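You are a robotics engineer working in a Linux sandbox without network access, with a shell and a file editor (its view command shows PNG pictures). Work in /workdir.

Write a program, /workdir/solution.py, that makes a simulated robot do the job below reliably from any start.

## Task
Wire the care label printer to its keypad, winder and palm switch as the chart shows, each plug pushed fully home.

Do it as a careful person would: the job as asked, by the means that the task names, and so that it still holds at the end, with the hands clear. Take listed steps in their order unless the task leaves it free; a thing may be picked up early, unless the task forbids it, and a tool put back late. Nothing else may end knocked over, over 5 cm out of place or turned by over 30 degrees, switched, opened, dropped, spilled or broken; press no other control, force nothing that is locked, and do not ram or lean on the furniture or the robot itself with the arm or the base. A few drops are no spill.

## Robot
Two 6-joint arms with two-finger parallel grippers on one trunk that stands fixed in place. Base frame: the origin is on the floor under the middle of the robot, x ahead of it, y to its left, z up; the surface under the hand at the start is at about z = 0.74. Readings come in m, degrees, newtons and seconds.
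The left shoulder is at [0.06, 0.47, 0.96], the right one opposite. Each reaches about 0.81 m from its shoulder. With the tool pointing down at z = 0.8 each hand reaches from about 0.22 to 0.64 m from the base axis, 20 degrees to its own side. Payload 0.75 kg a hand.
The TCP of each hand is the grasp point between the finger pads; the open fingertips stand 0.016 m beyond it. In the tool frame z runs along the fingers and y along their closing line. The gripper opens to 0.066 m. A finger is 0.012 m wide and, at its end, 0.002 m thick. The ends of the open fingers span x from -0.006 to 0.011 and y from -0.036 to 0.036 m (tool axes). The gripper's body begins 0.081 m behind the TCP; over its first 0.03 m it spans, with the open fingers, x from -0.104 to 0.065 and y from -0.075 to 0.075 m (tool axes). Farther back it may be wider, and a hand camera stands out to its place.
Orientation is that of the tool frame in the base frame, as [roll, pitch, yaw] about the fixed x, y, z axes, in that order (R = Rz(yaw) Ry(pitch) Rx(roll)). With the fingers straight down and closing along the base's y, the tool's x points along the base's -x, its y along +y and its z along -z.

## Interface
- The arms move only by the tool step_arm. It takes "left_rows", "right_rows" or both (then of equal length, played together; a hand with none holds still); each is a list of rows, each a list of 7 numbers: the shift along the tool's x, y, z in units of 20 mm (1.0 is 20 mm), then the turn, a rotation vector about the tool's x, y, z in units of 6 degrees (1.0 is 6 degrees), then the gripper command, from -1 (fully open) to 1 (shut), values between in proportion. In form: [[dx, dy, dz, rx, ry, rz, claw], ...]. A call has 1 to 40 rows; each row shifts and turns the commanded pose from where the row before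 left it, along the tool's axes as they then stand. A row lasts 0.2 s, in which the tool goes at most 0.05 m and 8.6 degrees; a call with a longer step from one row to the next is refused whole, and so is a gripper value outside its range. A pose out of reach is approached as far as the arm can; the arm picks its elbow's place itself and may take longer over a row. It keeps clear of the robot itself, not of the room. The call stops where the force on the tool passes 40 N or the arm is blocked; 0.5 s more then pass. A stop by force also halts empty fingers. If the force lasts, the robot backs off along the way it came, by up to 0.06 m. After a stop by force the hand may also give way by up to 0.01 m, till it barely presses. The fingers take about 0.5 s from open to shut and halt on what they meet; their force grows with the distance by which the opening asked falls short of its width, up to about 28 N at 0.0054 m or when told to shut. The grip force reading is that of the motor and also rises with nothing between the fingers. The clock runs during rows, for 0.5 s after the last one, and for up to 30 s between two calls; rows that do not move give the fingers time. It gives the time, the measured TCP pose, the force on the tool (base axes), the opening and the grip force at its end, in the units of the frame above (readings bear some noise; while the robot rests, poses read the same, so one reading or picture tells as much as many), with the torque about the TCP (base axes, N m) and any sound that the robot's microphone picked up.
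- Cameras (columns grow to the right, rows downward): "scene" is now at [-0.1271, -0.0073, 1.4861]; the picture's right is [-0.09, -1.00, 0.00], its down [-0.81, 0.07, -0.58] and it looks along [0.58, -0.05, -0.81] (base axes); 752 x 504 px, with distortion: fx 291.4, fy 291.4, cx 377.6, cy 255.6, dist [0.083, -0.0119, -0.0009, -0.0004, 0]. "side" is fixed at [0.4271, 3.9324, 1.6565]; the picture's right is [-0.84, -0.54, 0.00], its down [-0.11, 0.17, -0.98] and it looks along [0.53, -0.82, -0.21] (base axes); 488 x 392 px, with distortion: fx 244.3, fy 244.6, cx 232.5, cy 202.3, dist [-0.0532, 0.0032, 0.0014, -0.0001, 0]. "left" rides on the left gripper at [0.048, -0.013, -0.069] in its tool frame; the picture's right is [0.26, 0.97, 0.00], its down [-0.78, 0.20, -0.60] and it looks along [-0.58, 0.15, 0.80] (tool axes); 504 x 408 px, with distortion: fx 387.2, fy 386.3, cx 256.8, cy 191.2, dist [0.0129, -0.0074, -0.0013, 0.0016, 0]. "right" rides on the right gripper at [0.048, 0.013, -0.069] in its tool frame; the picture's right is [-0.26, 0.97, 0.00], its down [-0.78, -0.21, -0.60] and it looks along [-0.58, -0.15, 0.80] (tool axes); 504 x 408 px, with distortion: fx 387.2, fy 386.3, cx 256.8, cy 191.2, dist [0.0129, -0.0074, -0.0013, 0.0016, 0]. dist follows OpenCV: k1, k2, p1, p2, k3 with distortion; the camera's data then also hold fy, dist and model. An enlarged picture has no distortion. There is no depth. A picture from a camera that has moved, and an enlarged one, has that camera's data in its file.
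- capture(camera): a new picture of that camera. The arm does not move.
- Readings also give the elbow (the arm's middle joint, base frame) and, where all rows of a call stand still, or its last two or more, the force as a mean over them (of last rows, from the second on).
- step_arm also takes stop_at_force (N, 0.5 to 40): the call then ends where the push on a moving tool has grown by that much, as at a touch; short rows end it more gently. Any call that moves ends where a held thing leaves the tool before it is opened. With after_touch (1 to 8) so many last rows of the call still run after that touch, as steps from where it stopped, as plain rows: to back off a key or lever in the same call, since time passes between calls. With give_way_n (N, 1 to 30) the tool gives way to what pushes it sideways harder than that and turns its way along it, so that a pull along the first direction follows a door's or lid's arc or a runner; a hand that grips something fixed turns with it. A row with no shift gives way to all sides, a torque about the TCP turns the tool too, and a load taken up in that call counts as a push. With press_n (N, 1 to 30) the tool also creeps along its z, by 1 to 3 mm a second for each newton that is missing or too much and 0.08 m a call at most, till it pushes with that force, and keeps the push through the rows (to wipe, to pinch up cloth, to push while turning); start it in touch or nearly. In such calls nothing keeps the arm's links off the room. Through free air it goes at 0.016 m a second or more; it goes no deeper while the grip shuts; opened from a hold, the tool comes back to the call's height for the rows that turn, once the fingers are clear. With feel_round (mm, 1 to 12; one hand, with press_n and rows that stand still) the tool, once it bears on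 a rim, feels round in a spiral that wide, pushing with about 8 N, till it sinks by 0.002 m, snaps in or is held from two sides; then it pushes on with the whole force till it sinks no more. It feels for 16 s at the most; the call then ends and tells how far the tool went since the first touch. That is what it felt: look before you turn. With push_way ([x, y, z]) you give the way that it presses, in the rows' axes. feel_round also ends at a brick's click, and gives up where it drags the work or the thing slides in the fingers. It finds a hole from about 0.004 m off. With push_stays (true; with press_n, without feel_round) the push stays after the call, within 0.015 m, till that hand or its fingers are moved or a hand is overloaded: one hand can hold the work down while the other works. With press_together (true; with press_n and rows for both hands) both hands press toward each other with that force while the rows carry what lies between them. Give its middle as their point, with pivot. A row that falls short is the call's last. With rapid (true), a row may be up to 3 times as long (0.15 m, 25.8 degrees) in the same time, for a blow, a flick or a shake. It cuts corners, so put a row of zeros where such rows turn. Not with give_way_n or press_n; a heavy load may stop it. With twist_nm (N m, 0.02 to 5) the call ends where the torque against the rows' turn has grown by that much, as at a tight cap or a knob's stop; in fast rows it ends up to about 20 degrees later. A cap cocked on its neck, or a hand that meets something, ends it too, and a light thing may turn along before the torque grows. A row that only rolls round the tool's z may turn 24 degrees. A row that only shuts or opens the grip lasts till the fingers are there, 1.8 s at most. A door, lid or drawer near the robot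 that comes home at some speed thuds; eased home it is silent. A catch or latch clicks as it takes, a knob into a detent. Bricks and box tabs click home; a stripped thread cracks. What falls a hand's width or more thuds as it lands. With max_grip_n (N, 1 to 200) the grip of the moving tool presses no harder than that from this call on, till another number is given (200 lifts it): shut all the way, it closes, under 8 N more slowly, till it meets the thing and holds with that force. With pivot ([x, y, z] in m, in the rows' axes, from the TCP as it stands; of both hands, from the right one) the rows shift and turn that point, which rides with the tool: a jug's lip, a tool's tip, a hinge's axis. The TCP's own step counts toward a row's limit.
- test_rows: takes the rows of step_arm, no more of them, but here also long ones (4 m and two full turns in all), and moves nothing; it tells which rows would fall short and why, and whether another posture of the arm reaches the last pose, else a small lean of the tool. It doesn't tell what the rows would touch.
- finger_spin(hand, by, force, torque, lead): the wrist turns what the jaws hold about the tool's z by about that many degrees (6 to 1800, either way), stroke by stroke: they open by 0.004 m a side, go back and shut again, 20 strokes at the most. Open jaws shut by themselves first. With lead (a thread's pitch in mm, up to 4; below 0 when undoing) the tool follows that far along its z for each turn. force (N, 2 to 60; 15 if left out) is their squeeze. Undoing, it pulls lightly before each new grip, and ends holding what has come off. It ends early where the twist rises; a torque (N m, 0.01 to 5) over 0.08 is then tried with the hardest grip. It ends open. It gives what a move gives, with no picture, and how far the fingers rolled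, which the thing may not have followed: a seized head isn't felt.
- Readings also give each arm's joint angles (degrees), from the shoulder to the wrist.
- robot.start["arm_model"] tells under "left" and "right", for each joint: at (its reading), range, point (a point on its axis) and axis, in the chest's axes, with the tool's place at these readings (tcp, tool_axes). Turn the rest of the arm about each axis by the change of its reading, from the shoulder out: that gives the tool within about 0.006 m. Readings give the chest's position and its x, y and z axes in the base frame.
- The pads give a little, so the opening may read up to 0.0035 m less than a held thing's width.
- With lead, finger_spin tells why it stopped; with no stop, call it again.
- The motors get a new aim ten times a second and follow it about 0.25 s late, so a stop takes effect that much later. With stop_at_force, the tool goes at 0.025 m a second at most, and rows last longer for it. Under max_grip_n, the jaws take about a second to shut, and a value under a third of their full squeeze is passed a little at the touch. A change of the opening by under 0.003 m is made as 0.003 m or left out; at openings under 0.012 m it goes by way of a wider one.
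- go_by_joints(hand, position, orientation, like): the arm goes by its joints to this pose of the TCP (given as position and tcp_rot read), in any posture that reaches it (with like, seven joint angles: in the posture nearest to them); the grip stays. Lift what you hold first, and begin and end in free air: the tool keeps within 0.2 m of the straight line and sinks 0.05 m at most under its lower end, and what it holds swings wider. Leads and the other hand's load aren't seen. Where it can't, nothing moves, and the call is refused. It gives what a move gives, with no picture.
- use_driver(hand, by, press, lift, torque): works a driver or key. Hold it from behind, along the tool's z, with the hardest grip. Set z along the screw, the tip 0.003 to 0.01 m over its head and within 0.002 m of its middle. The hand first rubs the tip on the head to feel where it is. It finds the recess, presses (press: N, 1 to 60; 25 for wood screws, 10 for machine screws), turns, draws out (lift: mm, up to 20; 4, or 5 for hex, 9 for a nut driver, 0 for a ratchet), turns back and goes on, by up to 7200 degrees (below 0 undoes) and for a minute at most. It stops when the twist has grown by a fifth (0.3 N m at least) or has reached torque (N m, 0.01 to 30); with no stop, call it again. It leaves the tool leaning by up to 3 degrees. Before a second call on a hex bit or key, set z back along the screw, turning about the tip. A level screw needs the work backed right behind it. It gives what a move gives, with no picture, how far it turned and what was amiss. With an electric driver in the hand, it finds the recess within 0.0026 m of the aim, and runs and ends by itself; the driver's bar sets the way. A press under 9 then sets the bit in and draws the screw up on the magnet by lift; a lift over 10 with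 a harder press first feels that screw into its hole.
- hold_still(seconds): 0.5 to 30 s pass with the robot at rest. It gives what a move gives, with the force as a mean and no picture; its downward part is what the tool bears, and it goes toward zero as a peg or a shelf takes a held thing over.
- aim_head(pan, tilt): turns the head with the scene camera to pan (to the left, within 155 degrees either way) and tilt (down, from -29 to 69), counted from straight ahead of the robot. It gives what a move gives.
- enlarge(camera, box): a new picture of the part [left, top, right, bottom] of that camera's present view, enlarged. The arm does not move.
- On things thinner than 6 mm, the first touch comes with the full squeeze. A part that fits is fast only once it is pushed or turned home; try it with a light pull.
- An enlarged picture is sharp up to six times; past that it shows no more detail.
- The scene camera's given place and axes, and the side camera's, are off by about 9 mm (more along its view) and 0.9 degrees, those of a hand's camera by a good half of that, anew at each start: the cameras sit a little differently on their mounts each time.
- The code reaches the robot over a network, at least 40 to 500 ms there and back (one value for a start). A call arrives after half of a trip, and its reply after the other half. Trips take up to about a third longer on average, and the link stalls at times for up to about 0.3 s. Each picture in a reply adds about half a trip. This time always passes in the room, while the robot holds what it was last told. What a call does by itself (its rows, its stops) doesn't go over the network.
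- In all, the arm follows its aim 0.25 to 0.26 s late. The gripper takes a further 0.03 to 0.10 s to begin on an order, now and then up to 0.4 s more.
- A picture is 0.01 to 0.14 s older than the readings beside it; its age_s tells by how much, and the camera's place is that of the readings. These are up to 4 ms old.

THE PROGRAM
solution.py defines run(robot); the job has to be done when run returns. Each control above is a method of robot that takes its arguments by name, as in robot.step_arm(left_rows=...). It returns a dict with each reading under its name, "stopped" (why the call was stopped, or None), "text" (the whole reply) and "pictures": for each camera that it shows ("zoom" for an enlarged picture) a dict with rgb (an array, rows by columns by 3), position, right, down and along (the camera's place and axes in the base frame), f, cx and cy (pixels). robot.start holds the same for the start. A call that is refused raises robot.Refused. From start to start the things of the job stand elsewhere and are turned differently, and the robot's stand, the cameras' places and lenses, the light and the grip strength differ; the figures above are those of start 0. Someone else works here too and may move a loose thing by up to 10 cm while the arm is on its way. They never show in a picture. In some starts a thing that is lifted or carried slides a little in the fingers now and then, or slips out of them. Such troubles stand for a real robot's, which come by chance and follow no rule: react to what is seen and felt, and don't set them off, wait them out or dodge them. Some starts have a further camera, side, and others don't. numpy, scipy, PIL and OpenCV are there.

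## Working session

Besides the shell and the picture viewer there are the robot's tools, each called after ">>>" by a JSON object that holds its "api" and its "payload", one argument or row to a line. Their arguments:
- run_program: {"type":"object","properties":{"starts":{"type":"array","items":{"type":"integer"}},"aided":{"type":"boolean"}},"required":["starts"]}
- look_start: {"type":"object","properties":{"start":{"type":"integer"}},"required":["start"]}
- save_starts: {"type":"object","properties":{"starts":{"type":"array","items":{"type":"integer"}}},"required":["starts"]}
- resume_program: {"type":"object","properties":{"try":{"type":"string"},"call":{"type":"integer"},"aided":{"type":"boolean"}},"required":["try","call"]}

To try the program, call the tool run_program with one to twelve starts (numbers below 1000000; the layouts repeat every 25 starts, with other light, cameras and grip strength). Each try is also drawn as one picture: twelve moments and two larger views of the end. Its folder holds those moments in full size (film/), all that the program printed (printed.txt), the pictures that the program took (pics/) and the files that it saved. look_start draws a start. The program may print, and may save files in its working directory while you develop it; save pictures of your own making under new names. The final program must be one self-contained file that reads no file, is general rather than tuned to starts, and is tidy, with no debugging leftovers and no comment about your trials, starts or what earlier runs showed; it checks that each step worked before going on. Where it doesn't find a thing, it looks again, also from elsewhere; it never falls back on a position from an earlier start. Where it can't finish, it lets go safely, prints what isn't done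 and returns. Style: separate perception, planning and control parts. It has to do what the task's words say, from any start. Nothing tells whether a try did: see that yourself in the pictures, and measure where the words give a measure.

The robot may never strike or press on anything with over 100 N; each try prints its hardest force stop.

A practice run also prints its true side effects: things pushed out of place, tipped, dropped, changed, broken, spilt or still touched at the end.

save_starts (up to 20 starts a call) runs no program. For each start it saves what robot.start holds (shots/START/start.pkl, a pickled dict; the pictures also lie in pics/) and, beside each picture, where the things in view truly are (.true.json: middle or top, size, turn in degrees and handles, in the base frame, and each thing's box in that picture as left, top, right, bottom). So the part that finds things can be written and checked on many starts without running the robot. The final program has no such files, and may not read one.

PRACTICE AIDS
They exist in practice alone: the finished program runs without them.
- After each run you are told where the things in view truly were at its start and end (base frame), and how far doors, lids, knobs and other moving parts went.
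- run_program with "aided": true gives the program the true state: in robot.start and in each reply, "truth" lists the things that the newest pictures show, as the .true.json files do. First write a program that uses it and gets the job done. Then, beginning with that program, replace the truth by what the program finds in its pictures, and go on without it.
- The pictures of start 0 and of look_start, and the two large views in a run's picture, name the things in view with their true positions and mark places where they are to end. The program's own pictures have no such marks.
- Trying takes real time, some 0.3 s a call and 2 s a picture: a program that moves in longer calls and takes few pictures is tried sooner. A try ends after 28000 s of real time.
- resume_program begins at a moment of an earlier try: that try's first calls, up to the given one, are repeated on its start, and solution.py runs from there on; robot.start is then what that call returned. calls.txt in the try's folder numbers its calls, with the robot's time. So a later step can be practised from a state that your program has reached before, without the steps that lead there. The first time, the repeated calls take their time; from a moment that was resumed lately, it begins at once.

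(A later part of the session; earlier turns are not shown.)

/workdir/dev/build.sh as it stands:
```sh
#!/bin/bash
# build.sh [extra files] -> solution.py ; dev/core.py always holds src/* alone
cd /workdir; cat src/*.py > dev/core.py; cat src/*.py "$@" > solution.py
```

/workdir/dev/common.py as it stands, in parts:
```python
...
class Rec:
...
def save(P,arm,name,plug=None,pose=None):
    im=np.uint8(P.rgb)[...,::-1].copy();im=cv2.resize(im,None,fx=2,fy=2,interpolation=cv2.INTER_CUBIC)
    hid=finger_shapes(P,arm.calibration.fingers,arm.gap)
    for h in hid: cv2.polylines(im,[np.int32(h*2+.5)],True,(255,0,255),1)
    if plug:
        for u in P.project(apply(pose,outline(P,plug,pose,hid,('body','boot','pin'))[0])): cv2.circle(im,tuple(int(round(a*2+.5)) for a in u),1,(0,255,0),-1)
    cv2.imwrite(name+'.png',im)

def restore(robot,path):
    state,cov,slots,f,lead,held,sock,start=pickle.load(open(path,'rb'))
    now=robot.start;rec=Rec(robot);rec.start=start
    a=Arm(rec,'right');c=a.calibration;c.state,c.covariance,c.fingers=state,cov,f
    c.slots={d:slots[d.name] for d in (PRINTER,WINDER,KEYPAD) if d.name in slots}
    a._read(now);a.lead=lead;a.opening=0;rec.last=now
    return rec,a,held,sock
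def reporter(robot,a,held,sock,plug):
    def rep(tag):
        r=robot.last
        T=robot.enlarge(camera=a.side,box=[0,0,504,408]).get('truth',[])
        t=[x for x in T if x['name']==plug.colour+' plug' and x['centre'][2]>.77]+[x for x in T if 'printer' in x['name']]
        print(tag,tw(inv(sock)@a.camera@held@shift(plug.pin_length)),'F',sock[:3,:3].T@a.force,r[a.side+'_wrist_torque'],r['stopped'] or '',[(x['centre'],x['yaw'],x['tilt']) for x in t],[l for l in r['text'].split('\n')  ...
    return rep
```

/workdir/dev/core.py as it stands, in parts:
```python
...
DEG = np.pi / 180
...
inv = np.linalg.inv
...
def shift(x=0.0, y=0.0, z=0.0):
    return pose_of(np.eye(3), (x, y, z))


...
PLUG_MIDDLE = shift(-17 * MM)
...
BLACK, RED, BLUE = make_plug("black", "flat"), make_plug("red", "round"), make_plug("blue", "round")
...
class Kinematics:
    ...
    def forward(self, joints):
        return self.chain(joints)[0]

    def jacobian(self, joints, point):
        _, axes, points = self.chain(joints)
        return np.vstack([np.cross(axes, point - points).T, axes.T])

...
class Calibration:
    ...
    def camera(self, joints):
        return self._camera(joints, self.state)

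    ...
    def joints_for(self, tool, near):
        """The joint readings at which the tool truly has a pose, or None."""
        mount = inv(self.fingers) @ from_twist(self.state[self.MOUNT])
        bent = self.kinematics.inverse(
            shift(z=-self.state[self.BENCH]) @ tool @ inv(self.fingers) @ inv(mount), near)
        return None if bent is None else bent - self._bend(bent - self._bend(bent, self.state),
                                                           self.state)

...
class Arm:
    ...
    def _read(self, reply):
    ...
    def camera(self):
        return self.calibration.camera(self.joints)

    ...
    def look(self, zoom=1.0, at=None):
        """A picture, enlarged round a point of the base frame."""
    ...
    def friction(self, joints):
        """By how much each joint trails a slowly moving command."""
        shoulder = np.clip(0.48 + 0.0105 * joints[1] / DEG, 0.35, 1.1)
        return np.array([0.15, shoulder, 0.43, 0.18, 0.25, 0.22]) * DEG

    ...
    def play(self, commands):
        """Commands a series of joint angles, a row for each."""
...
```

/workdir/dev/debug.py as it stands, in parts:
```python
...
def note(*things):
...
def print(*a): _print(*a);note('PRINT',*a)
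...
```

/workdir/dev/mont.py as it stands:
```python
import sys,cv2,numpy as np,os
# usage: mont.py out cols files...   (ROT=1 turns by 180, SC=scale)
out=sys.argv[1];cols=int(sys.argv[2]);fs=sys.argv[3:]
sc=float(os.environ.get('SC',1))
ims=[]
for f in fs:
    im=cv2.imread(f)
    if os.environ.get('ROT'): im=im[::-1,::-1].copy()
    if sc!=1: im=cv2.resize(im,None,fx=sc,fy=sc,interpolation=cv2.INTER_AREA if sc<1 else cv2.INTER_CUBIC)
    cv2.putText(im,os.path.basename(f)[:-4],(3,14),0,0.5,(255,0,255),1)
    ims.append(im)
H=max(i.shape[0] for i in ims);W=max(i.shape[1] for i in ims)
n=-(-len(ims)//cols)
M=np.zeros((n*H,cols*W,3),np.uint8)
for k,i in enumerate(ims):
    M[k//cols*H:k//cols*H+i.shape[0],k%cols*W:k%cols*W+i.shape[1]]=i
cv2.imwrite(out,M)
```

```bash
cd /workdir; cut -c1-150 runs/011_start1/log.txt
```

```text
6 8.4 fingers 0.99 [-2.2 -3.2  6.  -0.  -0.2  0.4]
8 11.6 sight keypad 10 [-4.9  0.   4.  -1.4 -1.2 -5.5]
10 13.8 sight keypad 9 [-0.2  0.6  0.3  0.2 -0.   0.1]
12 16.1 sight keypad 10 [-0.3 -0.7 -0.2 -0.3  0.1 -0.2]
19 28.1 fingers 0.97 [-0.5  3.  -2.8 -0.4  0.  -0.2]
21 31.0 sight winder 9 [ 4.4 -1.  -3.1  1.2  1.5 -0.1]
23 33.0 sight winder 9 [-0.3 -1.8 -1.  -0.2 -0.1 -0.3]
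26 36.5 sight winder 9 [-0.  -0.4  0.7 -0.1 -0.2 -0.2]
29 41.6 sight printer 22 [ 0.8  0.2  2.5  0.  -0.1  4.3]
31 43.9 sight printer 16 [ 0.3 -0.2 -0.2 -0.  -0.  -0.1]
34 47.5 sight printer 18 [-0.3  0.2  0.2  0.1 -0.1  0.1]
38 56.2 found 0.97 [469.6  -1.5 744.3  -0.8  -1.4  10.5]
38 56.2 found 0.66 [620.5  26.6 748.5   2.8   3.  159. ]
38 56.2 found 0.7 [622.9  60.6 748.9   1.6   0.4 161.5]
38 56.2 found 0.99 [436.3 182.7 744.6   0.2   0.9  10.6]
41 60.8 sight keypad 7 [ 0.6  0.1 -0.2  0.1  0.3  0.1]
42 60.8 plug 0.15 [-0.2 -0.8 -1.6 -0.5  5.2  0.7]
42 60.8 inspect black plug in OUT of the keypad None
45 64.9 found 0.98 [469.6  -4.3 744.5  -0.4  -1.3  10.4]
45 64.9 found 0.66 [621.8  23.4 748.7   2.9   2.4 158.7]
45 64.9 found 0.69 [632.3  39.5 748.5   1.4  -1.9 -97.4]
45 64.9 found 0.99 [437.1 180.1 744.6   0.6   1.3  10.5]
49 71.3 plug 1.0 [-1.3 -1.4 -1.3 -0.  -0.1 -0.6]
51 73.0 plug 1.0 [ 0.6 -0.3 -0.7 -0.1 -2.  -0.4]
53 75.3 settle 1
54 75.3 plug 0.96 [-0.   0.2 -0.8 -0.  -0.6  0.1]
56 77.0 plug 0.94 [ 0.3 -0.7  0.7  0.2 -2.1 -1.6]
59 81.4 plug 0.93 [-0.2 -0.   0.1 -0.1  0.1  0.2]
61 83.3 sight keypad 3 [ 0.2 -0.  -0.3  0.1  0.3 -0. ]
62 83.3 plug 0.95 [-0.3 -0.   0.1 -0.6  0.7  0.1]
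64 84.8 no sight keypad
64 84.8 PRINT black plug in OUT of the keypad: the keypad is no longer where it was
71 99.6 sight printer 11 [ 0.3  0.   0.   0.   0.1 -0. ]
72 99.6 plug 0.13 [-1.1 -1.1 -1.   1.1  4.3  0.2]
72 99.6 inspect black plug in DATA of the printer None
75 104.1 found 1.0 [480.1  -7.2 744.   -0.7  -0.5  21.2]
75 104.1 found 0.99 [496.6  80.5 744.   -0.6   1.  -22.2]
79 110.6 plug 1.0 [-1.2  2.4 -0.7  0.2 -2.9  0.3]
81 112.3 plug 1.0 [ 1.1  0.1 -1.5 -0.1 -2.4  0.2]
84 115.5 settle 2
85 115.5 plug 0.95 [-0.6  0.3 -1.   0.2 -0.9 -0.1]
87 117.2 plug 0.93 [ 0.3 -0.9  0.1 -0.1 -0.7  0.4]
90 121.3 plug 0.92 [-0.   0.  -0.  -0.1 -0.1  0. ]
92 123.2 sight printer 4 [-0.4  0.2  0.  -0.2  0.7 -0.3]
93 123.2 plug 0.93 [-0.3  0.1  0.2  0.5  0.5 -0.1]
95 124.7 sight printer 3 [ 0.3 -0.   0.1 -0.   0.1 -0.1]
96 124.7 plug 0.94 [ 0.  -0.  -0.1 -0.3  0.2 -0. ]
100 129.0 settle 3 [-3.6  0.4 -0.1  0.1  0.2  0. ]
101 130.8 entered [ 1.3  3.9 -0.5  0.2  0.3  0.1] [-10.5  -9.8   0.9]
102 132.6 press 8 False [ 1.6  9.  -3.8 -0.1  1.1  0.3] [-17.8 -13.6   2.5]
103 134.3 press 11 False [ 1.7 11.9 -5.5 -0.1  1.5  0.6] [-15.4  -8.1   3.9]
104 136.1 press 14 False [ 1.7 15.4 -7.6 -0.4  2.2  1.3] [-12.4  -2.4   3.9]
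105 137.4 press 17 False [ 1.5 19.4 -9.7 -0.7  3.3  1.8] [-3.5 -2.9  0.3]
106 139.2 press 20 False [  2.2  37.9 -16.1  -1.2   5.6   2.7] [-30.  -19.6   5.5]
107 140.7 press 23 False [  1.4  41.3 -17.6  -1.3   6.4   3.3] [-1.5 -2.8 -0.2]
107 140.7 PRINT black plug in DATA of the printer: the plug does not go home
112 149.2 found 1.0 [ 457.1 -199.9  743.9   -1.8   -0.8    5.2]
114 151.9 found 0.98 [ 471.4 -359.6  744.    -1.4   -0.4    4.8]
114 151.9 found 1.0 [ 455.3 -199.   746.     0.1   -0.2    4.5]
117 156.6 sight printer 9 [ 0.5 -0.4 -0.2 -0.  -0.1 -0.1]
118 156.6 plug 0.12 [-15.5  -0.1  -0.4  -0.1   1.2  -0.1]
118 156.6 inspect blue plug in WINDER of the printer None
121 161.1 found 0.99 [ 456.7 -199.9  744.    -1.8   -0.8    5.2]
123 163.8 found 0.99 [ 470.7 -358.9  743.9   -1.4   -0.2    4.9]
123 163.8 found 1.0 [ 454.5 -198.2  746.1    0.1   -0.2    4.5]
127 169.9 plug 1.0 [-2.   1.6 -1.3  0.5 -1.2 -0.1]
129 171.7 plug 1.0 [ 0.8  0.  -1.1 -0.4 -1.1 -0. ]
131 174.0 settle 1
132 174.0 plug 0.93 [ 0.3 -0.2 -1.1  0.  -1.4  0.3]
134 175.7 plug 0.94 [-0.5  0.9  0.4  0.4 -0.7  1.2]
137 179.3 plug 0.93 [-0.3  0.   0.2  0.4  0.1 -0.1]
139 181.2 sight printer 5 [-0.6  0.2  0.2  0.1 -0.3  0.1]
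140 181.2 plug 0.94 [-0.   0.1 -0.1 -0.2  0.1  0.1]
142 182.7 sight printer 5 [-0.5 -0.   0.1  0.2  0.2  0.5]
143 182.7 plug 0.91 [-0.2  0.   0.4 -0.7  0.1 -0.1]
146 186.2 settle 2 [-2.9  0.1 -0.5  0.2  0.1 -0.4]
147 188.8 entered [ 3.7  2.3 -6.7 -0.1  2.  -0.8] [-21.   -9.4   6.3]
148 190.6 press 8 False [11.   2.  -4.1 -0.2  1.6  0.2] [-14.2  -6.    2.5]
149 192.3 press 11 False [11.6  1.7 -4.5 -0.4  2.1 -0.1] [-15.2  -5.2   4.3]
150 194.1 press 14 False [13.8  1.8 -4.5 -0.7  2.6  0.5] [-17.7  -6.3   3.5]
151 195.9 press 17 False [21.1  1.8 -4.  -1.   3.   1. ] [-21.5  -7.7   3.2]
152 197.6     heard: snap
152 197.6 press 20 True [32.1  2.  -3.9 -0.9  3.3  1.3] [-26.1  -9.    3.1]
158 205.5 sight printer 8 [ 1.1 -0.7  0.1 -0.1 -0.   0.4]
159 205.5 plug 0.94 [11.5  0.1 -1.1 -0.5  0.9 -0.1]
159 205.5 inspect blue plug in WINDER of the printer [ 1.5  0.1 -1.1 -0.5  0.9 -0.1]
163 210.8 sight winder 9 [-1.4  1.1 -0.4  0.1  0.2  0. ]
164 210.8 plug 0.04 [-19.2  -0.2   0.8  -0.   -1.7   1.9]
164 210.8 inspect blue plug in IN of the winder None
167 215.2 found 0.99 [ 470.1 -357.5  744.1   -0.5   -0.4   10.8]
171 221.5 plug 1.0 [-0.9  1.7 -0.5  1.1 -1.1 -0.1]
173 223.2 plug 1.0 [ 0.9 -0.6 -1.2  1.3 -1.1  0.1]
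176 226.4 settle 2
177 226.4 plug 0.92 [ 0.1 -0.3 -1.1 -0.5 -1.3  0.1]
179 228.1 plug 0.93 [ 0.6  0.9  1.2  1.  -1.2  1.1]
182 231.5 plug 0.94 [-0.4  0.2  0.4  1.1 -0.   0.1]
184 233.4 sight winder 3 [ 0.2 -0.2  0.  -0.1 -0.4 -0.7]
185 233.4 plug 0.94 [-0.1  0.   0.   0.3  0.3 -0. ]
187 235.1 no sight winder
187 235.1 PRINT blue plug in IN of the winder: the winder is no longer where it was
193 245.1 sight printer 11 [ 0.4 -0.1  0.4  0.  -0.1  0.4]
194 245.1 plug 0.0 [ 0. -0. -0.  0. -0. -0.]
194 245.1 inspect red plug in SWITCH of the printer None
197 249.6 found 0.97 [ 448.3 -133.6  744.7   -0.1   -0.8    6.7]
201 255.5 plug 1.0 [-0.   0.1 -1.8  0.4 -1.5 -0. ]
203 257.2 plug 1.0 [ 0.5 -0.1 -1.4 -0.1 -1.3 -0. ]
205 259.4 settle 1
206 259.4 plug 0.95 [ 0.2 -0.1 -0.9  1.4 -1.4  0.2]
208 261.1 plug 0.91 [-0.8 -0.6 -0.1 -0.5  0.   0.1]
211 264.8 plug 0.92 [-0.4  0.1  0.3 -0.1  0.  -0.1]
213 266.8 sight printer 5 [ 0.2 -0.  -0.  -0.1 -0.3 -0.3]
214 266.8 plug 0.91 [-0.2  0.1  0.2 -0.2  0.3  0.1]
216 268.5 sight printer 5 [ 0.2  0.  -0.3  0.   0.1  0.3]
217 268.5 plug 0.92 [ 0.1 -0.  -0.1  0.  -0.2  0.1]
221 273.1 settle 3 [-3.3 -0.5 -0.4 -0.3  0.1  0.3]
222 275.8 entered [10.   1.6 -4.8 -0.3  0.9  0.3] [-7.3 -6.7  0.9]
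223 277.6 press 8 False [11.8  1.3 -5.7 -0.2  1.  -0.4] [-1.9  3.1  5. ]
224 279.4 press 11 False [12.1  1.5 -6.5 -0.4  1.6 -0.1] [-4.4  2.8  4.6]
225 281.2 press 14 False [12.1  2.  -7.1 -0.6  2.2  0.4] [-6.5  6.1  2.4]
226 282.6 press 17 False [12.1  1.7 -7.6 -1.3  3.2  0.5] [2.  3.7 5.5]
227 284.3 press 20 False [ 12.7   1.6 -10.   -1.7   5.3   0. ] [-15.4  -5.1   6.5]
228 285.5 press 23 False [ 14.6   1.3 -11.2  -2.1   6.6   0.1] [7.1 6.8 3.3]
228 285.5 PRINT red plug in SWITCH of the printer: the plug does not go home
233 296.4 PRINT NOT done: black plug in OUT of the keypad
233 296.4 PRINT NOT done: black plug in DATA of the printer
233 296.4 PRINT done: blue plug in WINDER of the printer
233 296.4 PRINT NOT done: blue plug in IN of the winder
233 296.4 PRINT NOT done: red plug in SWITCH of the printer
```

```bash
cd /workdir; cat runs/010_start1/calls.txt | tail -n 13; cat > dev/exp4.py <<'E'
def run(robot):
    robot,a,held,sock=restore(robot,'/workdir/runs/009_start1/st.pkl');rep=reporter(robot,a,held,sock,RED)
    a.lead=np.zeros(6);rep('start')
    a._read(robot.hold_still(seconds=2));rep('hold')
    base=a.joints.copy();D=[]
    a.play([base]*2);rep('zero')
    for j,st in ((0,.8),(1,.45),(2,.35),(3,1.2),(4,.7),(5,2)):
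        for k in (1,2,3,4,2,0,-1,-2,-3,-4,-2,0):
            if j in(2,4) and k>2: continue
            q=base.copy();q[j]+=k*st*DEG
            try: a.play([q]*2)
            except Trouble as t: print(t);break
            J=a.kinematics.jacobian(a.joints,a.kinematics.forward(a.joints)[:3,3]);w=np.r_[a.force,robot.last['right_wrist_torque']]
            D.append((j,k,q,a.joints,J,w))
            open('log.txt','a').write(f'{j} {k} lead {(q-a.joints)/DEG} tau {-J.T@w} w {w}\n')
        rep(j)
    pickle.dump(D,open('D.pkl','wb'))
E
dev/build.sh dev/common.py dev/exp4.py
```

```text
37 46.9 s step_arm
38 47.0 s enlarge
39 49.5 s step_arm
40 49.6 s enlarge
41 52.2 s step_arm
42 52.2 s enlarge
43 54.9 s step_arm
44 54.9 s enlarge
45 57.5 s step_arm
46 57.6 s enlarge
47 60.1 s step_arm
48 60.2 s enlarge
49 60.3 s enlarge
```

>>> {"api": "resume_program", "payload": {
  "try": "010_start1",
  "call": 45,
  "aided": true
}}

```text
start 1: the program ran to its end; ended at 128 s after 79 calls; force stops 0; side effects: cl red a is still touched; picture: runs/012_start1/film.png
truly, at the start (base frame, m): black lead middle [0.351, 0.072, 0.743]; black plug middle [0.423, 0.178, 0.747], turned -80.0 degrees; black plug middle [0.455, -0.004, 0.747], turned -80.0 degrees; blue lead middle [0.358, -0.283, 0.743]; blue plug middle [0.441, -0.195, 0.747], turned -84.0 degrees; blue plug middle [0.457, -0.354, 0.747], turned -84.0 degrees; red lead middle [0.329, -0.295, 0.743]; red plug middle [0.434, -0.131, 0.747], turned -83.0 degrees; palm switch middle [0.454, -0.456, 0.77], turned -83.0 degrees; label winder middle [0.58, -0.387, 0.807], turned -88.0 degrees; label keypad middle [0.566, 0.081, 0.782], turned -96.0 degrees; care label printer middle [0.586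, -0.145, 0.82], turned -85.0 degrees
truly, at the end (base frame, m): black lead middle [0.351, 0.072, 0.743]; black plug middle [0.423, 0.178, 0.747], turned -80.0 degrees; black plug middle [0.455, -0.004, 0.747], turned -80.0 degrees; blue lead middle [0.358, -0.283, 0.743]; blue plug middle [0.441, -0.195, 0.747], turned -84.0 degrees; blue plug middle [0.457, -0.354, 0.747], turned -84.0 degrees; red lead middle [0.369, -0.295, 0.754]; red plug middle [0.518, -0.151, 0.785], turned -85.0 degrees; care label printer middle [0.586, -0.145, 0.82], turned -85.0 degrees; label keypad middle [0.566, 0.081, 0.782], turned -96.0 degrees; label winder middle [0.58, -0.387, 0.807], turned -88.0 degrees; wiring chart middle [0.773, -0.18, 0.935], turned -89.0 degrees; palm switch middle [0.454, -0.456, 0.77], turned -83.0 degrees
start [32.52  0.92 -3.8  -0.76  2.52  0.87] F [-19.35  -5.12   6.4 ] [-0.11, -0.02, -0.05]  [([0.518, -0.151, 0.785], -85.0, 90), ([0.586, -0.145, 0.82], -85.0, 0)] ['heard: snap'] 57.5
hold [32.52  0.92 -3.9  -0.76  2.52  0.87] F [-19.04  -4.95   6.7 ] [-0.14, 0.04, -0.05]  [([0.518, -0.151, 0.785], -85.0, 90), ([0.586, -0.145, 0.82], -85.0, 0)]  60.2
zero [32.52  0.92 -3.9  -0.76  2.52  0.87] F [-20.    -5.77   5.5 ] [-0.12, 0.04, -0.08]  [([0.518, -0.151, 0.785], -85.0, 90), ([0.586, -0.145, 0.82], -85.0, 0)]  61.3
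0 [32.6   0.76 -4.38 -0.38  2.92  0.77] F [-18.04  -5.02   3.1 ] [0.14, 0.26, -0.11]  [([0.518, -0.151, 0.785], -85.0, 90), ([0.586, -0.145, 0.82], -85.0, 0)]  72.9
1 [32.93  1.05 -4.79 -0.48  2.82  1.05] F [-15.04  -2.55   5.1 ] [-0.13, 0.44, -0.16]  [([0.518, -0.151, 0.785], -85.0, 91), ([0.586, -0.145, 0.82], -85.0, 0)]  84.5
2 [33.12  0.94 -4.95 -0.67  3.02  0.78] F [-15.8   -3.29   6.5 ] [-0.03, 0.31, -0.18]  [([0.518, -0.151, 0.785], -85.0, 91), ([0.586, -0.145, 0.82], -85.0, 0)]  94.3
3 [34.04  1.4  -4.72 -0.98  2.43  1.51] F [-16.94  -5.01   8.  ] [-0.28, 0.09, -0.05]  [([0.518, -0.151, 0.785], -85.0, 91), ([0.586, -0.145, 0.82], -85.0, 0)]  105.9
4 [35.71  1.02 -5.06 -0.2   2.33  1.15] F [-17.19  -7.    -1.3 ] [0.14, 0.08, 0.07]  [([0.518, -0.151, 0.785], -85.0, 91), ([0.586, -0.145, 0.82], -85.0, 0)]  115.8
5 [37.14  1.71 -4.28 -0.52  2.24  1.95] F [-14.68  -4.38  -2.6 ] [0.1, 0.12, 0.09]  [([0.518, -0.151, 0.785], -85.0, 90), ([0.586, -0.145, 0.82], -85.0, 0)]  127.6
```

```bash
cd /workdir; cut -c1-170 runs/012_start1/log.txt
```

```text
0 1 lead [ 0.81 -0.03  0.07 -0.1  -0.12  0.09] tau [-2.09 -1.38 -6.37 -1.07 -3.96 -0.07] w [-20.9   -9.9    4.     0.14  -0.08  -0.03]
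0 2 lead [ 1.61 -0.03  0.07 -0.1  -0.12  0.09] tau [-0.66 -0.96 -5.21 -0.74 -3.41 -0.18] w [-16.2   -9.5    3.8    0.1    0.05  -0.16]
0 3 lead [ 2.32 -0.04  0.08  0.21 -0.19 -0.21] tau [ 0.63 -1.16 -5.88 -0.49 -3.89 -0.21] w [-16.6  -12.6    4.1    0.13   0.07  -0.18]
0 4 lead [ 3.13 -0.06  0.11  0.21 -0.2  -0.2 ] tau [ 0.89  1.43 -2.19 -0.11 -2.35 -0.26] w [-8.5  -7.2   6.6  -0.21  0.29 -0.32]
0 2 lead [ 1.54 -0.02 -0.01  0.21  0.02 -0.2 ] tau [-1.19  1.43 -2.57 -0.48 -2.49 -0.12] w [-12.    -5.3    7.    -0.3    0.17  -0.2 ]
0 0 lead [ 0.09 -0.01  0.   -0.28  0.06  0.17] tau [-2.59  0.81 -3.51 -0.86 -2.84 -0.03] w [-15.5   -4.9    6.5   -0.23   0.13  -0.09]
0 -1 lead [-0.69 -0.03  0.09 -0.41 -0.05  0.39] tau [-3.63 -0.64 -5.32 -1.22 -3.39  0.03] w [-20.4   -6.3    4.6    0.02  -0.15   0.04]
0 -2 lead [-1.36 -0.05  0.15 -0.82 -0.1   0.79] tau [-3.8  -1.5  -7.08 -1.46 -4.34 -0.02] w [-24.9   -9.     4.5    0.11  -0.15   0.01]
0 -3 lead [-2.16 -0.07  0.2  -0.83 -0.12  0.8 ] tau [-5.54  0.   -4.8  -1.71 -3.39  0.06] w [-21.4   -2.7    6.1   -0.21   0.2    0.01]
0 -4 lead [-2.9  -0.09  0.26 -1.01 -0.18  0.88] tau [-5.82  0.47 -4.47 -1.7  -3.23  0.09] w [-21.6   -2.3    6.7   -0.17   0.08   0.05]
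0 -2 lead [-1.29 -0.06  0.2  -1.06 -0.12  0.73] tau [-4.38 -0.95 -6.49 -1.8  -4.08 -0.1 ] w [-24.6   -7.4    5.2    0.27   0.02  -0.03]
0 0 lead [ 0.22 -0.07  0.19 -0.77 -0.15  0.55] tau [-2.55 -1.36 -5.29 -1.33 -3.32 -0.14] w [-17.6   -6.4    3.1    0.14   0.26  -0.11]
1 1 lead [ 0.18  0.37  0.19 -0.57 -0.14  0.37] tau [-2.54  0.59 -5.31 -1.26 -4.01 -0.15] w [-21.1   -8.8    8.     0.05   0.25  -0.14]
1 2 lead [ 0.18  0.8   0.18 -0.57 -0.12  0.37] tau [-2.79  2.35 -4.66 -1.1  -4.02 -0.07] w [-22.5   -9.4   11.4    0.04   0.06  -0.06]
1 3 lead [ 0.1   1.16  0.27 -0.29 -0.17  0.21] tau [-2.85  4.4  -3.62 -1.16 -4.03 -0.18] w [-22.8   -9.2   15.4    0.01   0.2   -0.18]
1 4 lead [ 0.1   1.55  0.32 -0.29 -0.15  0.2 ] tau [-2.28  6.18 -2.91 -0.94 -4.24 -0.18] w [-22.8  -10.4   19.2   -0.11   0.33  -0.21]
1 2 lead [ 0.1   0.64  0.31 -0.28 -0.13  0.2 ] tau [-3.51  2.94 -4.54 -1.26 -4.03 -0.06] w [-24.1   -9.    12.6    0.1   -0.03  -0.03]
1 0 lead [ 0.11 -0.28  0.39 -0.38 -0.26  0.29] tau [-2.55  0.52 -4.71 -1.06 -3.44 -0.05] w [-19.2   -7.7    6.9    0.08   0.03  -0.03]
1 -1 lead [ 0.12 -0.71  0.37 -0.41 -0.25  0.41] tau [-2.7  -0.43 -3.16 -0.98 -2.2  -0.02] w [-12.2   -2.4    3.1   -0.16   0.25  -0.06]
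1 -2 lead [ 0.17 -1.14  0.38 -0.61 -0.27  0.59] tau [-3.06 -1.87 -3.9  -1.24 -2.18 -0.06] w [-12.6   -1.9    0.3   -0.01   0.24  -0.06]
1 -3 lead [ 0.15 -1.55  0.28 -0.51 -0.14  0.49] tau [-3.58 -0.9  -0.98 -1.18 -0.56 -0.09] w [-5.    4.8  -0.4  -0.27  0.45 -0.16]
1 -4 lead [ 0.15 -1.95  0.23 -0.51 -0.14  0.5 ] tau [-2.67 -5.55 -5.42 -1.22 -1.97 -0.  ] w [-10.7   -1.6   -7.2    0.08   0.11   0.02]
1 -2 lead [ 0.16 -1.05  0.24 -0.54 -0.14  0.63] tau [-2.26 -3.17 -3.84 -1.07 -1.92 -0.06] w [-8.8  -0.9  -2.6  -0.18  0.49 -0.11]
1 0 lead [ 0.2  -0.14  0.2  -0.65 -0.04  0.73] tau [-2.83  0.07 -3.67 -1.22 -2.8  -0.13] w [-14.8   -3.7    5.1   -0.13   0.44  -0.16]
2 1 lead [ 0.2  -0.14  0.55 -0.65 -0.04  0.73] tau [-3.    0.86 -3.3  -0.99 -2.74 -0.02] w [-15.2   -3.8    6.5   -0.24   0.25  -0.08]
2 2 lead [ 0.17 -0.16  0.87 -0.44  0.01  0.55] tau [-2.9   4.13  0.62 -0.87 -0.98 -0.14] w [-8.3   1.    9.9  -0.12  0.32 -0.17]
2 2 lead [ 0.14 -0.12  0.77 -0.34  0.14  0.45] tau [-2.84  4.    0.51 -0.94 -1.01 -0.19] w [-8.4   0.9   9.7  -0.08  0.35 -0.21]
2 0 lead [ 0.15 -0.15  0.16 -0.44  0.01  0.53] tau [-2.7  -1.07 -6.62 -1.2  -4.28 -0.07] w [-22.8   -9.8    5.2    0.04  -0.03  -0.06]
2 -1 lead [ 0.17 -0.17 -0.08 -0.54 -0.14  0.64] tau [-2.85 -2.82 -7.74 -1.56 -4.57 -0.14] w [-23.4   -9.8    2.4    0.15   0.22  -0.1 ]
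2 -2 lead [ 0.16 -0.18 -0.41 -0.54 -0.15  0.63] tau [-2.63 -2.62 -7.53 -1.34 -4.68 -0.07] w [-22.4   -9.6    3.    -0.14   0.35  -0.1 ]
2 -3 lead [ 0.15 -0.25 -0.59 -0.54 -0.4   0.64] tau [ -2.55  -4.38 -10.28  -1.47  -5.89  -0.03] w [-28.6  -14.3    1.5    0.07   0.07  -0.01]
2 -4 lead [ 0.15 -0.34 -0.75 -0.62 -0.59  0.61] tau [-2.84 -4.04 -9.41 -1.48 -5.57 -0.04] w [-26.3  -11.9    1.7   -0.16   0.3   -0.08]
2 -2 lead [ 0.17 -0.34 -0.04 -0.63 -0.59  0.63] tau [-3.08 -1.47 -6.23 -1.35 -4.03 -0.09] w [-21.    -7.6    4.1   -0.08   0.2   -0.11]
2 0 lead [ 0.16 -0.36  0.67 -0.6  -0.6   0.51] tau [-2.68  0.83 -3.43 -1.18 -2.81 -0.17] w [-15.5   -4.5    6.5   -0.03   0.31  -0.18]
3 1 lead [ 0.3  -0.31  0.57  0.16 -0.4   0.63] tau [-2.38  2.02 -1.73 -0.61 -2.04  0.04] w [-11.4   -2.6    7.5   -0.32   0.2   -0.04]
3 2 lead [ 0.62 -0.3   0.64  0.21 -0.39  1.03] tau [-1.76  1.39 -3.2  -0.45 -2.87  0.13] w [-14.4   -6.3    7.6   -0.26   0.13   0.07]
3 3 lead [ 1.03 -0.26  0.68 -0.07 -0.31  1.8 ] tau [-1.24  1.65 -2.74 -0.2  -2.61  0.18] w [-12.8   -6.5    7.6   -0.23   0.07   0.14]
3 4 lead [ 1.24 -0.24  0.68  0.36 -0.23  1.92] tau [-1.34  0.75 -2.71 -0.26 -2.35  0.21] w [-11.    -5.1    5.5   -0.24   0.21   0.17]
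3 2 lead [ 0.76 -0.23  0.53 -0.31 -0.14  0.71] tau [-1.59  0.31 -2.36 -0.84 -2.03 -0.11] w [-9.4  -2.8   4.2  -0.07  0.56 -0.11]
3 0 lead [ 0.26 -0.3   0.56 -0.9  -0.36  0.3 ] tau [-2.6  -0.91 -4.21 -1.42 -2.81 -0.24] w [-14.8   -4.1    3.2    0.09   0.47  -0.22]
3 -1 lead [ 0.09 -0.33  0.52 -1.41 -0.35  0.16] tau [-3.21 -1.57 -5.37 -1.7  -3.29 -0.28] w [-18.4   -5.2    2.7    0.2    0.32  -0.24]
3 -2 lead [-0.34 -0.38  0.5  -1.09 -0.46 -0.4 ] tau [-3.14 -1.42 -5.27 -1.79 -3.2  -0.3 ] w [-18.4   -5.4    2.9    0.3    0.33  -0.23]
3 -3 lead [-0.59 -0.38  0.3  -1.27 -0.23 -0.5 ] tau [-4.02  1.02 -2.35 -1.71 -2.07 -0.3 ] w [-13.8    0.     5.9   -0.03   0.54  -0.33]
3 -4 lead [-0.85 -0.42  0.3  -1.55 -0.36 -0.51] tau [-4.47 -1.32 -5.2  -2.2  -3.14 -0.35] w [-19.9   -3.3    3.2    0.2    0.38  -0.32]
3 -2 lead [-0.57 -0.37  0.29 -0.09 -0.17  0.02] tau [-3.35  1.13 -3.33 -1.13 -2.8  -0.07] w [-16.4   -3.7    7.2   -0.27   0.2   -0.15]
3 0 lead [ 0.06 -0.28  0.32  0.09  0.04  0.68] tau [-2.3   1.36 -3.61 -0.7  -3.11  0.02] w [-16.5   -6.3    8.    -0.28   0.09  -0.05]
4 1 lead [ 0.16 -0.3   0.42 -0.27  0.62  0.83] tau [-2.4  -0.03 -3.54 -0.79 -2.36  0.04] w [-14.3   -4.8    4.     0.05  -0.12   0.06]
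4 2 lead [ 0.2  -0.29  0.54 -0.49  1.07  1.14] tau [-2.03 -3.9  -5.7  -0.93 -2.68  0.1 ] w [-13.9   -5.5   -2.9    0.12   0.     0.14]
4 2 lead [ 0.19 -0.3   0.56 -0.47  1.04  1.02] tau [-2.34 -3.76 -5.47 -1.   -2.52  0.08] w [-13.8   -4.7   -2.9    0.13  -0.04   0.12]
4 0 lead [ 0.19 -0.33  0.6  -0.47 -0.37  1.02] tau [-1.74 -2.49 -5.94 -0.94 -3.47 -0.03] w [-16.8   -7.8    1.1   -0.01   0.13  -0.03]
4 -1 lead [ 0.2  -0.35  0.57 -0.41 -0.93  0.69] tau [-3.08 -0.2  -4.63 -1.18 -3.36 -0.04] w [-17.8   -5.4    5.5   -0.19   0.3   -0.09]
4 -2 lead [ 0.23 -0.36  0.49 -0.47 -1.36  0.55] tau [-3.12  2.26 -3.51 -1.05 -3.44 -0.06] w [-18.4   -5.6   10.4   -0.34   0.36  -0.15]
4 -3 lead [ 0.29 -0.39  0.41 -0.49 -1.67  0.22] tau [-2.61  2.06 -3.75 -1.11 -3.61 -0.18] w [-18.3   -6.4   10.3   -0.29   0.49  -0.26]
4 -4 lead [ 0.42 -0.34  0.23 -0.62 -1.88  0.41] tau [-2.98  0.77 -6.41 -1.18 -5.06 -0.02] w [-24.9  -10.5   10.3   -0.36   0.44  -0.11]
4 -2 lead [ 0.41 -0.29  0.09 -0.55 -0.3   0.44] tau [-2.35  3.66 -1.24 -0.91 -2.24 -0.19] w [-12.8   -3.2   11.1   -0.17   0.45  -0.23]
4 0 lead [ 0.38 -0.28  0.23 -0.54  0.68  0.81] tau [-1.53 -3.72 -6.61 -0.94 -3.44  0.03] w [-16.6   -8.3   -1.3    0.14   0.08   0.07]
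5 1 lead [ 0.34 -0.39  0.46 -0.37  0.43  2.  ] tau [-2.57 -3.79 -6.58 -1.01 -3.33  0.23] w [-17.4   -7.    -1.5    0.09   0.02   0.26]
5 2 lead [ 0.3  -0.43  0.56 -0.34  0.34  2.7 ] tau [-2.4  -3.67 -6.56 -1.02 -3.33  0.21] w [-17.4   -7.4   -1.3    0.17   0.03   0.27]
5 3 lead [ 0.29 -0.44  0.62 -0.33  0.29  3.53] tau [-2.9  -2.35 -4.09 -0.75 -2.19  0.37] w [-11.6   -2.4   -0.5   -0.22   0.22   0.33]
5 4 lead [ 0.31 -0.44  0.61 -0.38  0.36  3.93] tau [-2.7  -2.66 -5.02 -0.79 -2.58  0.44] w [-14.1   -4.9   -0.5    0.06   0.09   0.47]
5 2 lead [ 0.3  -0.43  0.56 -0.25  0.42  0.81] tau [-2.98 -0.17 -2.21 -1.09 -1.55 -0.04] w [-9.9  -0.2   2.6  -0.04  0.33 -0.05]
5 0 lead [ 0.35 -0.4   0.56 -0.27  0.41 -0.14] tau [-2.65  0.04 -1.61 -0.94 -1.23 -0.11] w [-8.    0.6   2.4  -0.14  0.27 -0.15]
5 -1 lead [ 0.38 -0.43  0.66 -0.33  0.25 -0.71] tau [-2.03 -2.72 -5.48 -1.08 -2.92 -0.17] w [-15.7   -6.1   -0.3    0.12  -0.06  -0.14]
5 -2 lead [ 0.41 -0.38  0.51 -0.31  0.5  -1.26] tau [-2.13  0.25 -1.25 -0.93 -1.11 -0.35] w [-6.9   0.8   2.5  -0.18  0.25 -0.41]
5 -3 lead [ 0.42 -0.43  0.61 -0.35  0.37 -1.86] tau [-1.97 -0.67 -2.93 -1.25 -1.86 -0.5 ] w [-11.1   -2.3    1.9    0.15   0.15  -0.48]
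5 -4 lead [ 0.43 -0.43  0.61 -0.31  0.38 -3.2 ] tau [-2.19 -1.14 -3.7  -1.3  -2.17 -0.58] w [-13.4   -3.2    1.4    0.13  -0.11  -0.57]
5 -2 lead [ 0.46 -0.39  0.54 -0.45  0.48  0.62] tau [-1.62 -1.01 -3.25 -0.65 -2.05 -0.05] w [-10.5   -3.5    1.6   -0.14   0.1   -0.09]
5 0 lead [ 0.42 -0.41  0.61 -0.43  0.47  1.68] tau [-2.09 -3.9  -5.83 -1.02 -2.83  0.06] w [-14.3   -5.5   -2.6    0.1    0.12   0.09]
```

```bash
cd /workdir
cat > dev/exp5.py <<'E'
def run(robot):
    robot,a,held,sock=restore(robot,'/workdir/runs/009_start1/st.pkl');rep=reporter(robot,a,held,sock,RED)
    rep('start')
    K=np.array([55,230,260,50,130,9.]);f=a.calibration.fingers
    for F in (2,4,6,8,10,12,14,16,18,20):
        d=(inv(sock)@a.camera@held)[0,3]
        q=a.calibration.joints_for(sock@shift(d)@inv(held)@f,a.joints)
        J=a.kinematics.jacobian(q,(a.camera@held@PLUG_MIDDLE)[:3,3]);way=np.r_[sock[:3,0],0,0,0]
        cmd=q+J.T@way*F/K+np.sign(np.linalg.solve(J,way))*a.friction(q)
        a.play(np.linspace(a.joints+a.lead,cmd,3)[[1,2,2,2]]);rep(F)
        if 'snap' in robot.last['text']: break
    save(a.look(1.5,(a.camera@held)[:3,3]),a,'end')
E
dev/build.sh dev/common.py dev/exp5.py
```

```text
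(no output)
```

>>> {"api": "resume_program", "payload": {
  "try": "009_start1",
  "call": 37,
  "aided": true
}}

```text
start 1: the program ran to its end; ended at 60 s after 20 calls; force stops 0; side effects: cl red a is still touched; picture: runs/013_start1/film.png
truly, at the start (base frame, m): black lead middle [0.351, 0.072, 0.743]; black plug middle [0.423, 0.178, 0.747], turned -80.0 degrees; black plug middle [0.455, -0.004, 0.747], turned -80.0 degrees; blue lead middle [0.358, -0.283, 0.743]; blue plug middle [0.441, -0.195, 0.747], turned -84.0 degrees; blue plug middle [0.457, -0.354, 0.747], turned -84.0 degrees; red lead middle [0.329, -0.295, 0.743]; red plug middle [0.434, -0.131, 0.747], turned -83.0 degrees; palm switch middle [0.454, -0.456, 0.77], turned -83.0 degrees; label winder middle [0.58, -0.387, 0.807], turned -88.0 degrees; label keypad middle [0.566, 0.081, 0.782], turned -96.0 degrees; care label printer middle [0.586, -0.145, 0.82], turned -85.0 degrees
truly, at the end (base frame, m): black lead middle [0.351, 0.072, 0.743]; black plug middle [0.423, 0.178, 0.747], turned -80.0 degrees; black plug middle [0.455, -0.004, 0.747], turned -80.0 degrees; blue lead middle [0.358, -0.283, 0.743]; blue plug middle [0.441, -0.195, 0.747], turned -84.0 degrees; blue plug middle [0.457, -0.354, 0.747], turned -84.0 degrees; red lead middle [0.368, -0.296, 0.754]; red plug middle [0.518, -0.151, 0.785], turned -85.0 degrees; care label printer middle [0.586, -0.145, 0.82], turned -85.0 degrees; label keypad middle [0.566, 0.081, 0.782], turned -96.0 degrees; label winder middle [0.58, -0.387, 0.807], turned -88.0 degrees; wiring chart middle [0.773, -0.18, 0.935], turned -89.0 degrees; palm switch middle [0.454, -0.456, 0.77], turned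 -83.0 degrees
start [12.72  0.38 -1.33  0.11  0.42 -0.26] F [-13.35  -7.89   5.1 ] [0.11, -0.33, -0.02]  [([0.499, -0.152, 0.785], -86.0, 89), ([0.586, -0.145, 0.82], -85.0, 0)]  46.9
2 [13.13  0.37 -1.13  0.02  0.42 -0.19] F [-9.79 -4.66  3.5 ] [-0.1, -0.01, -0.06]  [([0.5, -0.152, 0.786], -86.0, 89), ([0.586, -0.145, 0.82], -85.0, 0)]  48.4
4 [14.02  0.46 -1.03  0.01  0.42  0.  ] F [-11.71  -4.81   3.6 ] [-0.07, 0.21, -0.09]  [([0.5, -0.152, 0.786], -86.0, 89), ([0.586, -0.145, 0.82], -85.0, 0)]  49.8
6 [17.01  0.27 -0.86 -0.11  0.23  0.57] F [-11.8  -3.5  -0.5] [-0.03, 0.13, 0.08]  [([0.503, -0.153, 0.785], -85.0, 89), ([0.586, -0.145, 0.82], -85.0, 0)]  51.3
8 [19.87  0.47 -0.91  0.27 -0.07  0.5 ] F [-12.43  -2.55   0.  ] [-0.06, 0.26, 0.04]  [([0.506, -0.152, 0.785], -85.0, 90), ([0.586, -0.145, 0.82], -85.0, 0)]  52.8
10 [21.45  0.37 -0.88  0.07  0.13  0.52] F [-20.63  -6.03   2.3 ] [0.25, -0.02, 0.07]  [([0.508, -0.152, 0.785], -85.0, 89), ([0.586, -0.145, 0.82], -85.0, 0)]  54.2
12 [22.14  0.57 -1.16  0.07  0.33  0.51] F [-25.67  -7.64   3.2 ] [0.05, -0.13, 0.03]  [([0.508, -0.152, 0.785], -85.0, 89), ([0.586, -0.145, 0.82], -85.0, 0)]  55.7
14 [25.54  0.56 -1.17 -0.05  0.23  0.88] F [-20.92  -4.6    0.3 ] [-0.14, 0.33, 0.02]  [([0.512, -0.152, 0.785], -85.0, 89), ([0.586, -0.145, 0.82], -85.0, 0)]  57.1
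16 [30.49  0.59 -1.12  0.23 -0.06  0.96] F [-21.35  -2.36  -2.7 ] [0.11, 0.23, 0.09]  [([0.516, -0.152, 0.785], -85.0, 90), ([0.586, -0.145, 0.82], -85.0, 0)]  58.6
18 [32.39  0.68 -1.39  0.03  0.13  0.89] F [-31.79  -6.47   1.6 ] [0.35, 0.04, 0.03]  [([0.518, -0.151, 0.785], -85.0, 89), ([0.586, -0.145, 0.82], -85.0, 0)] ['heard: snap'] 60.1
```

```bash
cd /workdir/runs/011_start1; ls pics | grep png | tr '\n' ' ' | cut -c1-900; ROT=1 python3 ../../dev/mont.py ../../v/a.png 3 pics/061_zoom.png pics/064_zoom.png pics/096_zoom.png pics/184_zoom.png pics/187_zoom.png pics/159_zoom.png
```

```text
000_left.png 000_right.png 000_scene.png 000_side.png 005_zoom.png 007_zoom.png 010_zoom.png 012_zoom.png 014_zoom.png 021_zoom.png 023_zoom.png 026_zoom.png 028_zoom.png 032_zoom.png 036_zoom.png 038_zoom.png 042_zoom.png 047_zoom.png 050_zoom.png 051_zoom.png 055_zoom.png 060_zoom.png 062_zoom.png 066_zoom.png 068_zoom.png 072_zoom.png 074_zoom.png 075_zoom.png 077_zoom.png 087_zoom.png 088_zoom.png 091_zoom.png 096_zoom.png 098_zoom.png 103_zoom.png 105_zoom.png 109_zoom.png 111_zoom.png 112_zoom.png 114_zoom.png 115_zoom.png 134_zoom.png 137_zoom.png 140_zoom.png 141_zoom.png 145_zoom.png 147_zoom.png 152_zoom.png 154_zoom.png 157_zoom.png 159_zoom.png 163_zoom.png 165_zoom.png 166_zoom.png 168_zoom.png 169_zoom.png 186_zoom.png 187_zoom.png 192_zoom.png 193_zoom.png 196_zoom.png 200_zoom.png 203_zoom.png 207_zoom.png 209_zoom.png 212_zoom.png 214_zoom.png 215_zoom.png 218_zoom.png 2[ WARN:0@0.019] global loadsave.cpp:275 findDecoder imread_('pics/061_zoom.png'): can't open/read file: check file path/integrity
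Traceback (most recent call last):
  File "/workdir/runs/011_start1/../../dev/mont.py", line 8, in <module>
    if os.environ.get('ROT'): im=im[::-1,::-1].copy()
                                 ~~^^^^^^^^^^^
TypeError: 'NoneType' object is not subscriptable
```

View /workdir/v/a.png

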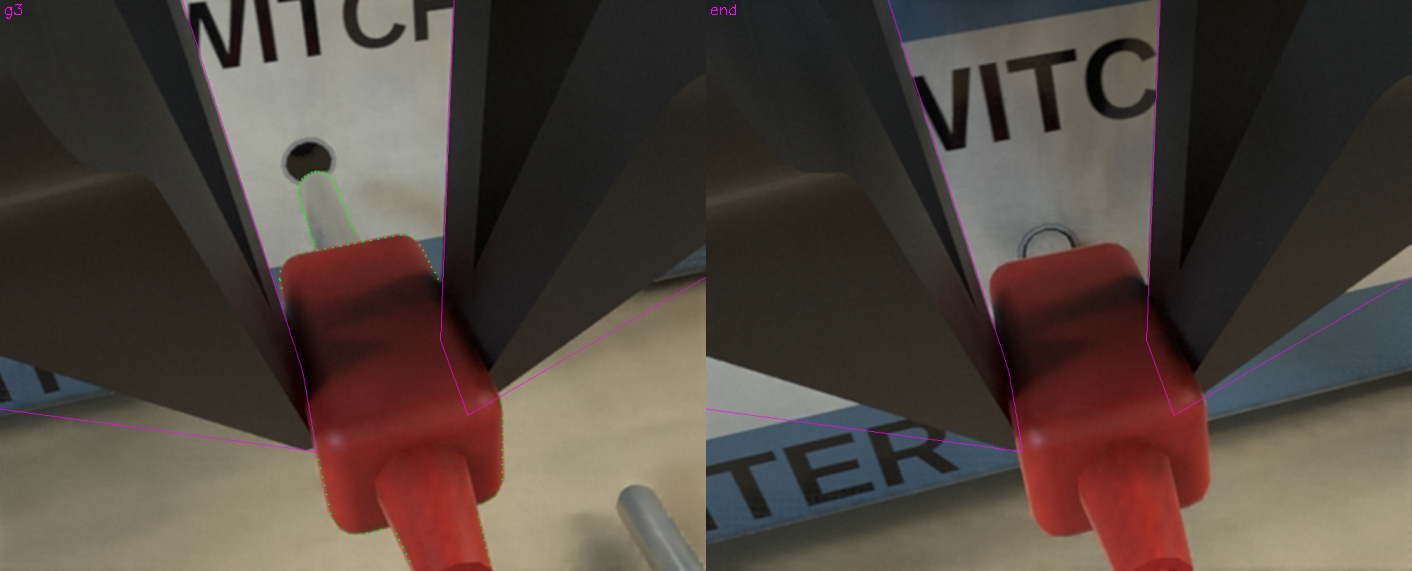

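```bash
cd /workdir/runs/011_start1; ROT=1 python3 ../../dev/mont.py ../../v/a.png 3 pics/074_zoom.png pics/077_zoom.png pics/115_zoom.png $(ls pics/*zoom.png | sed -n '75p;77p') pics/193_zoom.png; ls pics/*zoom.png | sed -n '68,80p' | tr '\n' ' '
```

```text
pics/229_zoom.png pics/233_zoom.png pics/235_zoom.png pics/238_zoom.png pics/240_zoom.png pics/244_zoom.png pics/246_zoom.png pics/247_zoom.png pics/249_zoom.png pics/250_zoom.png 
```

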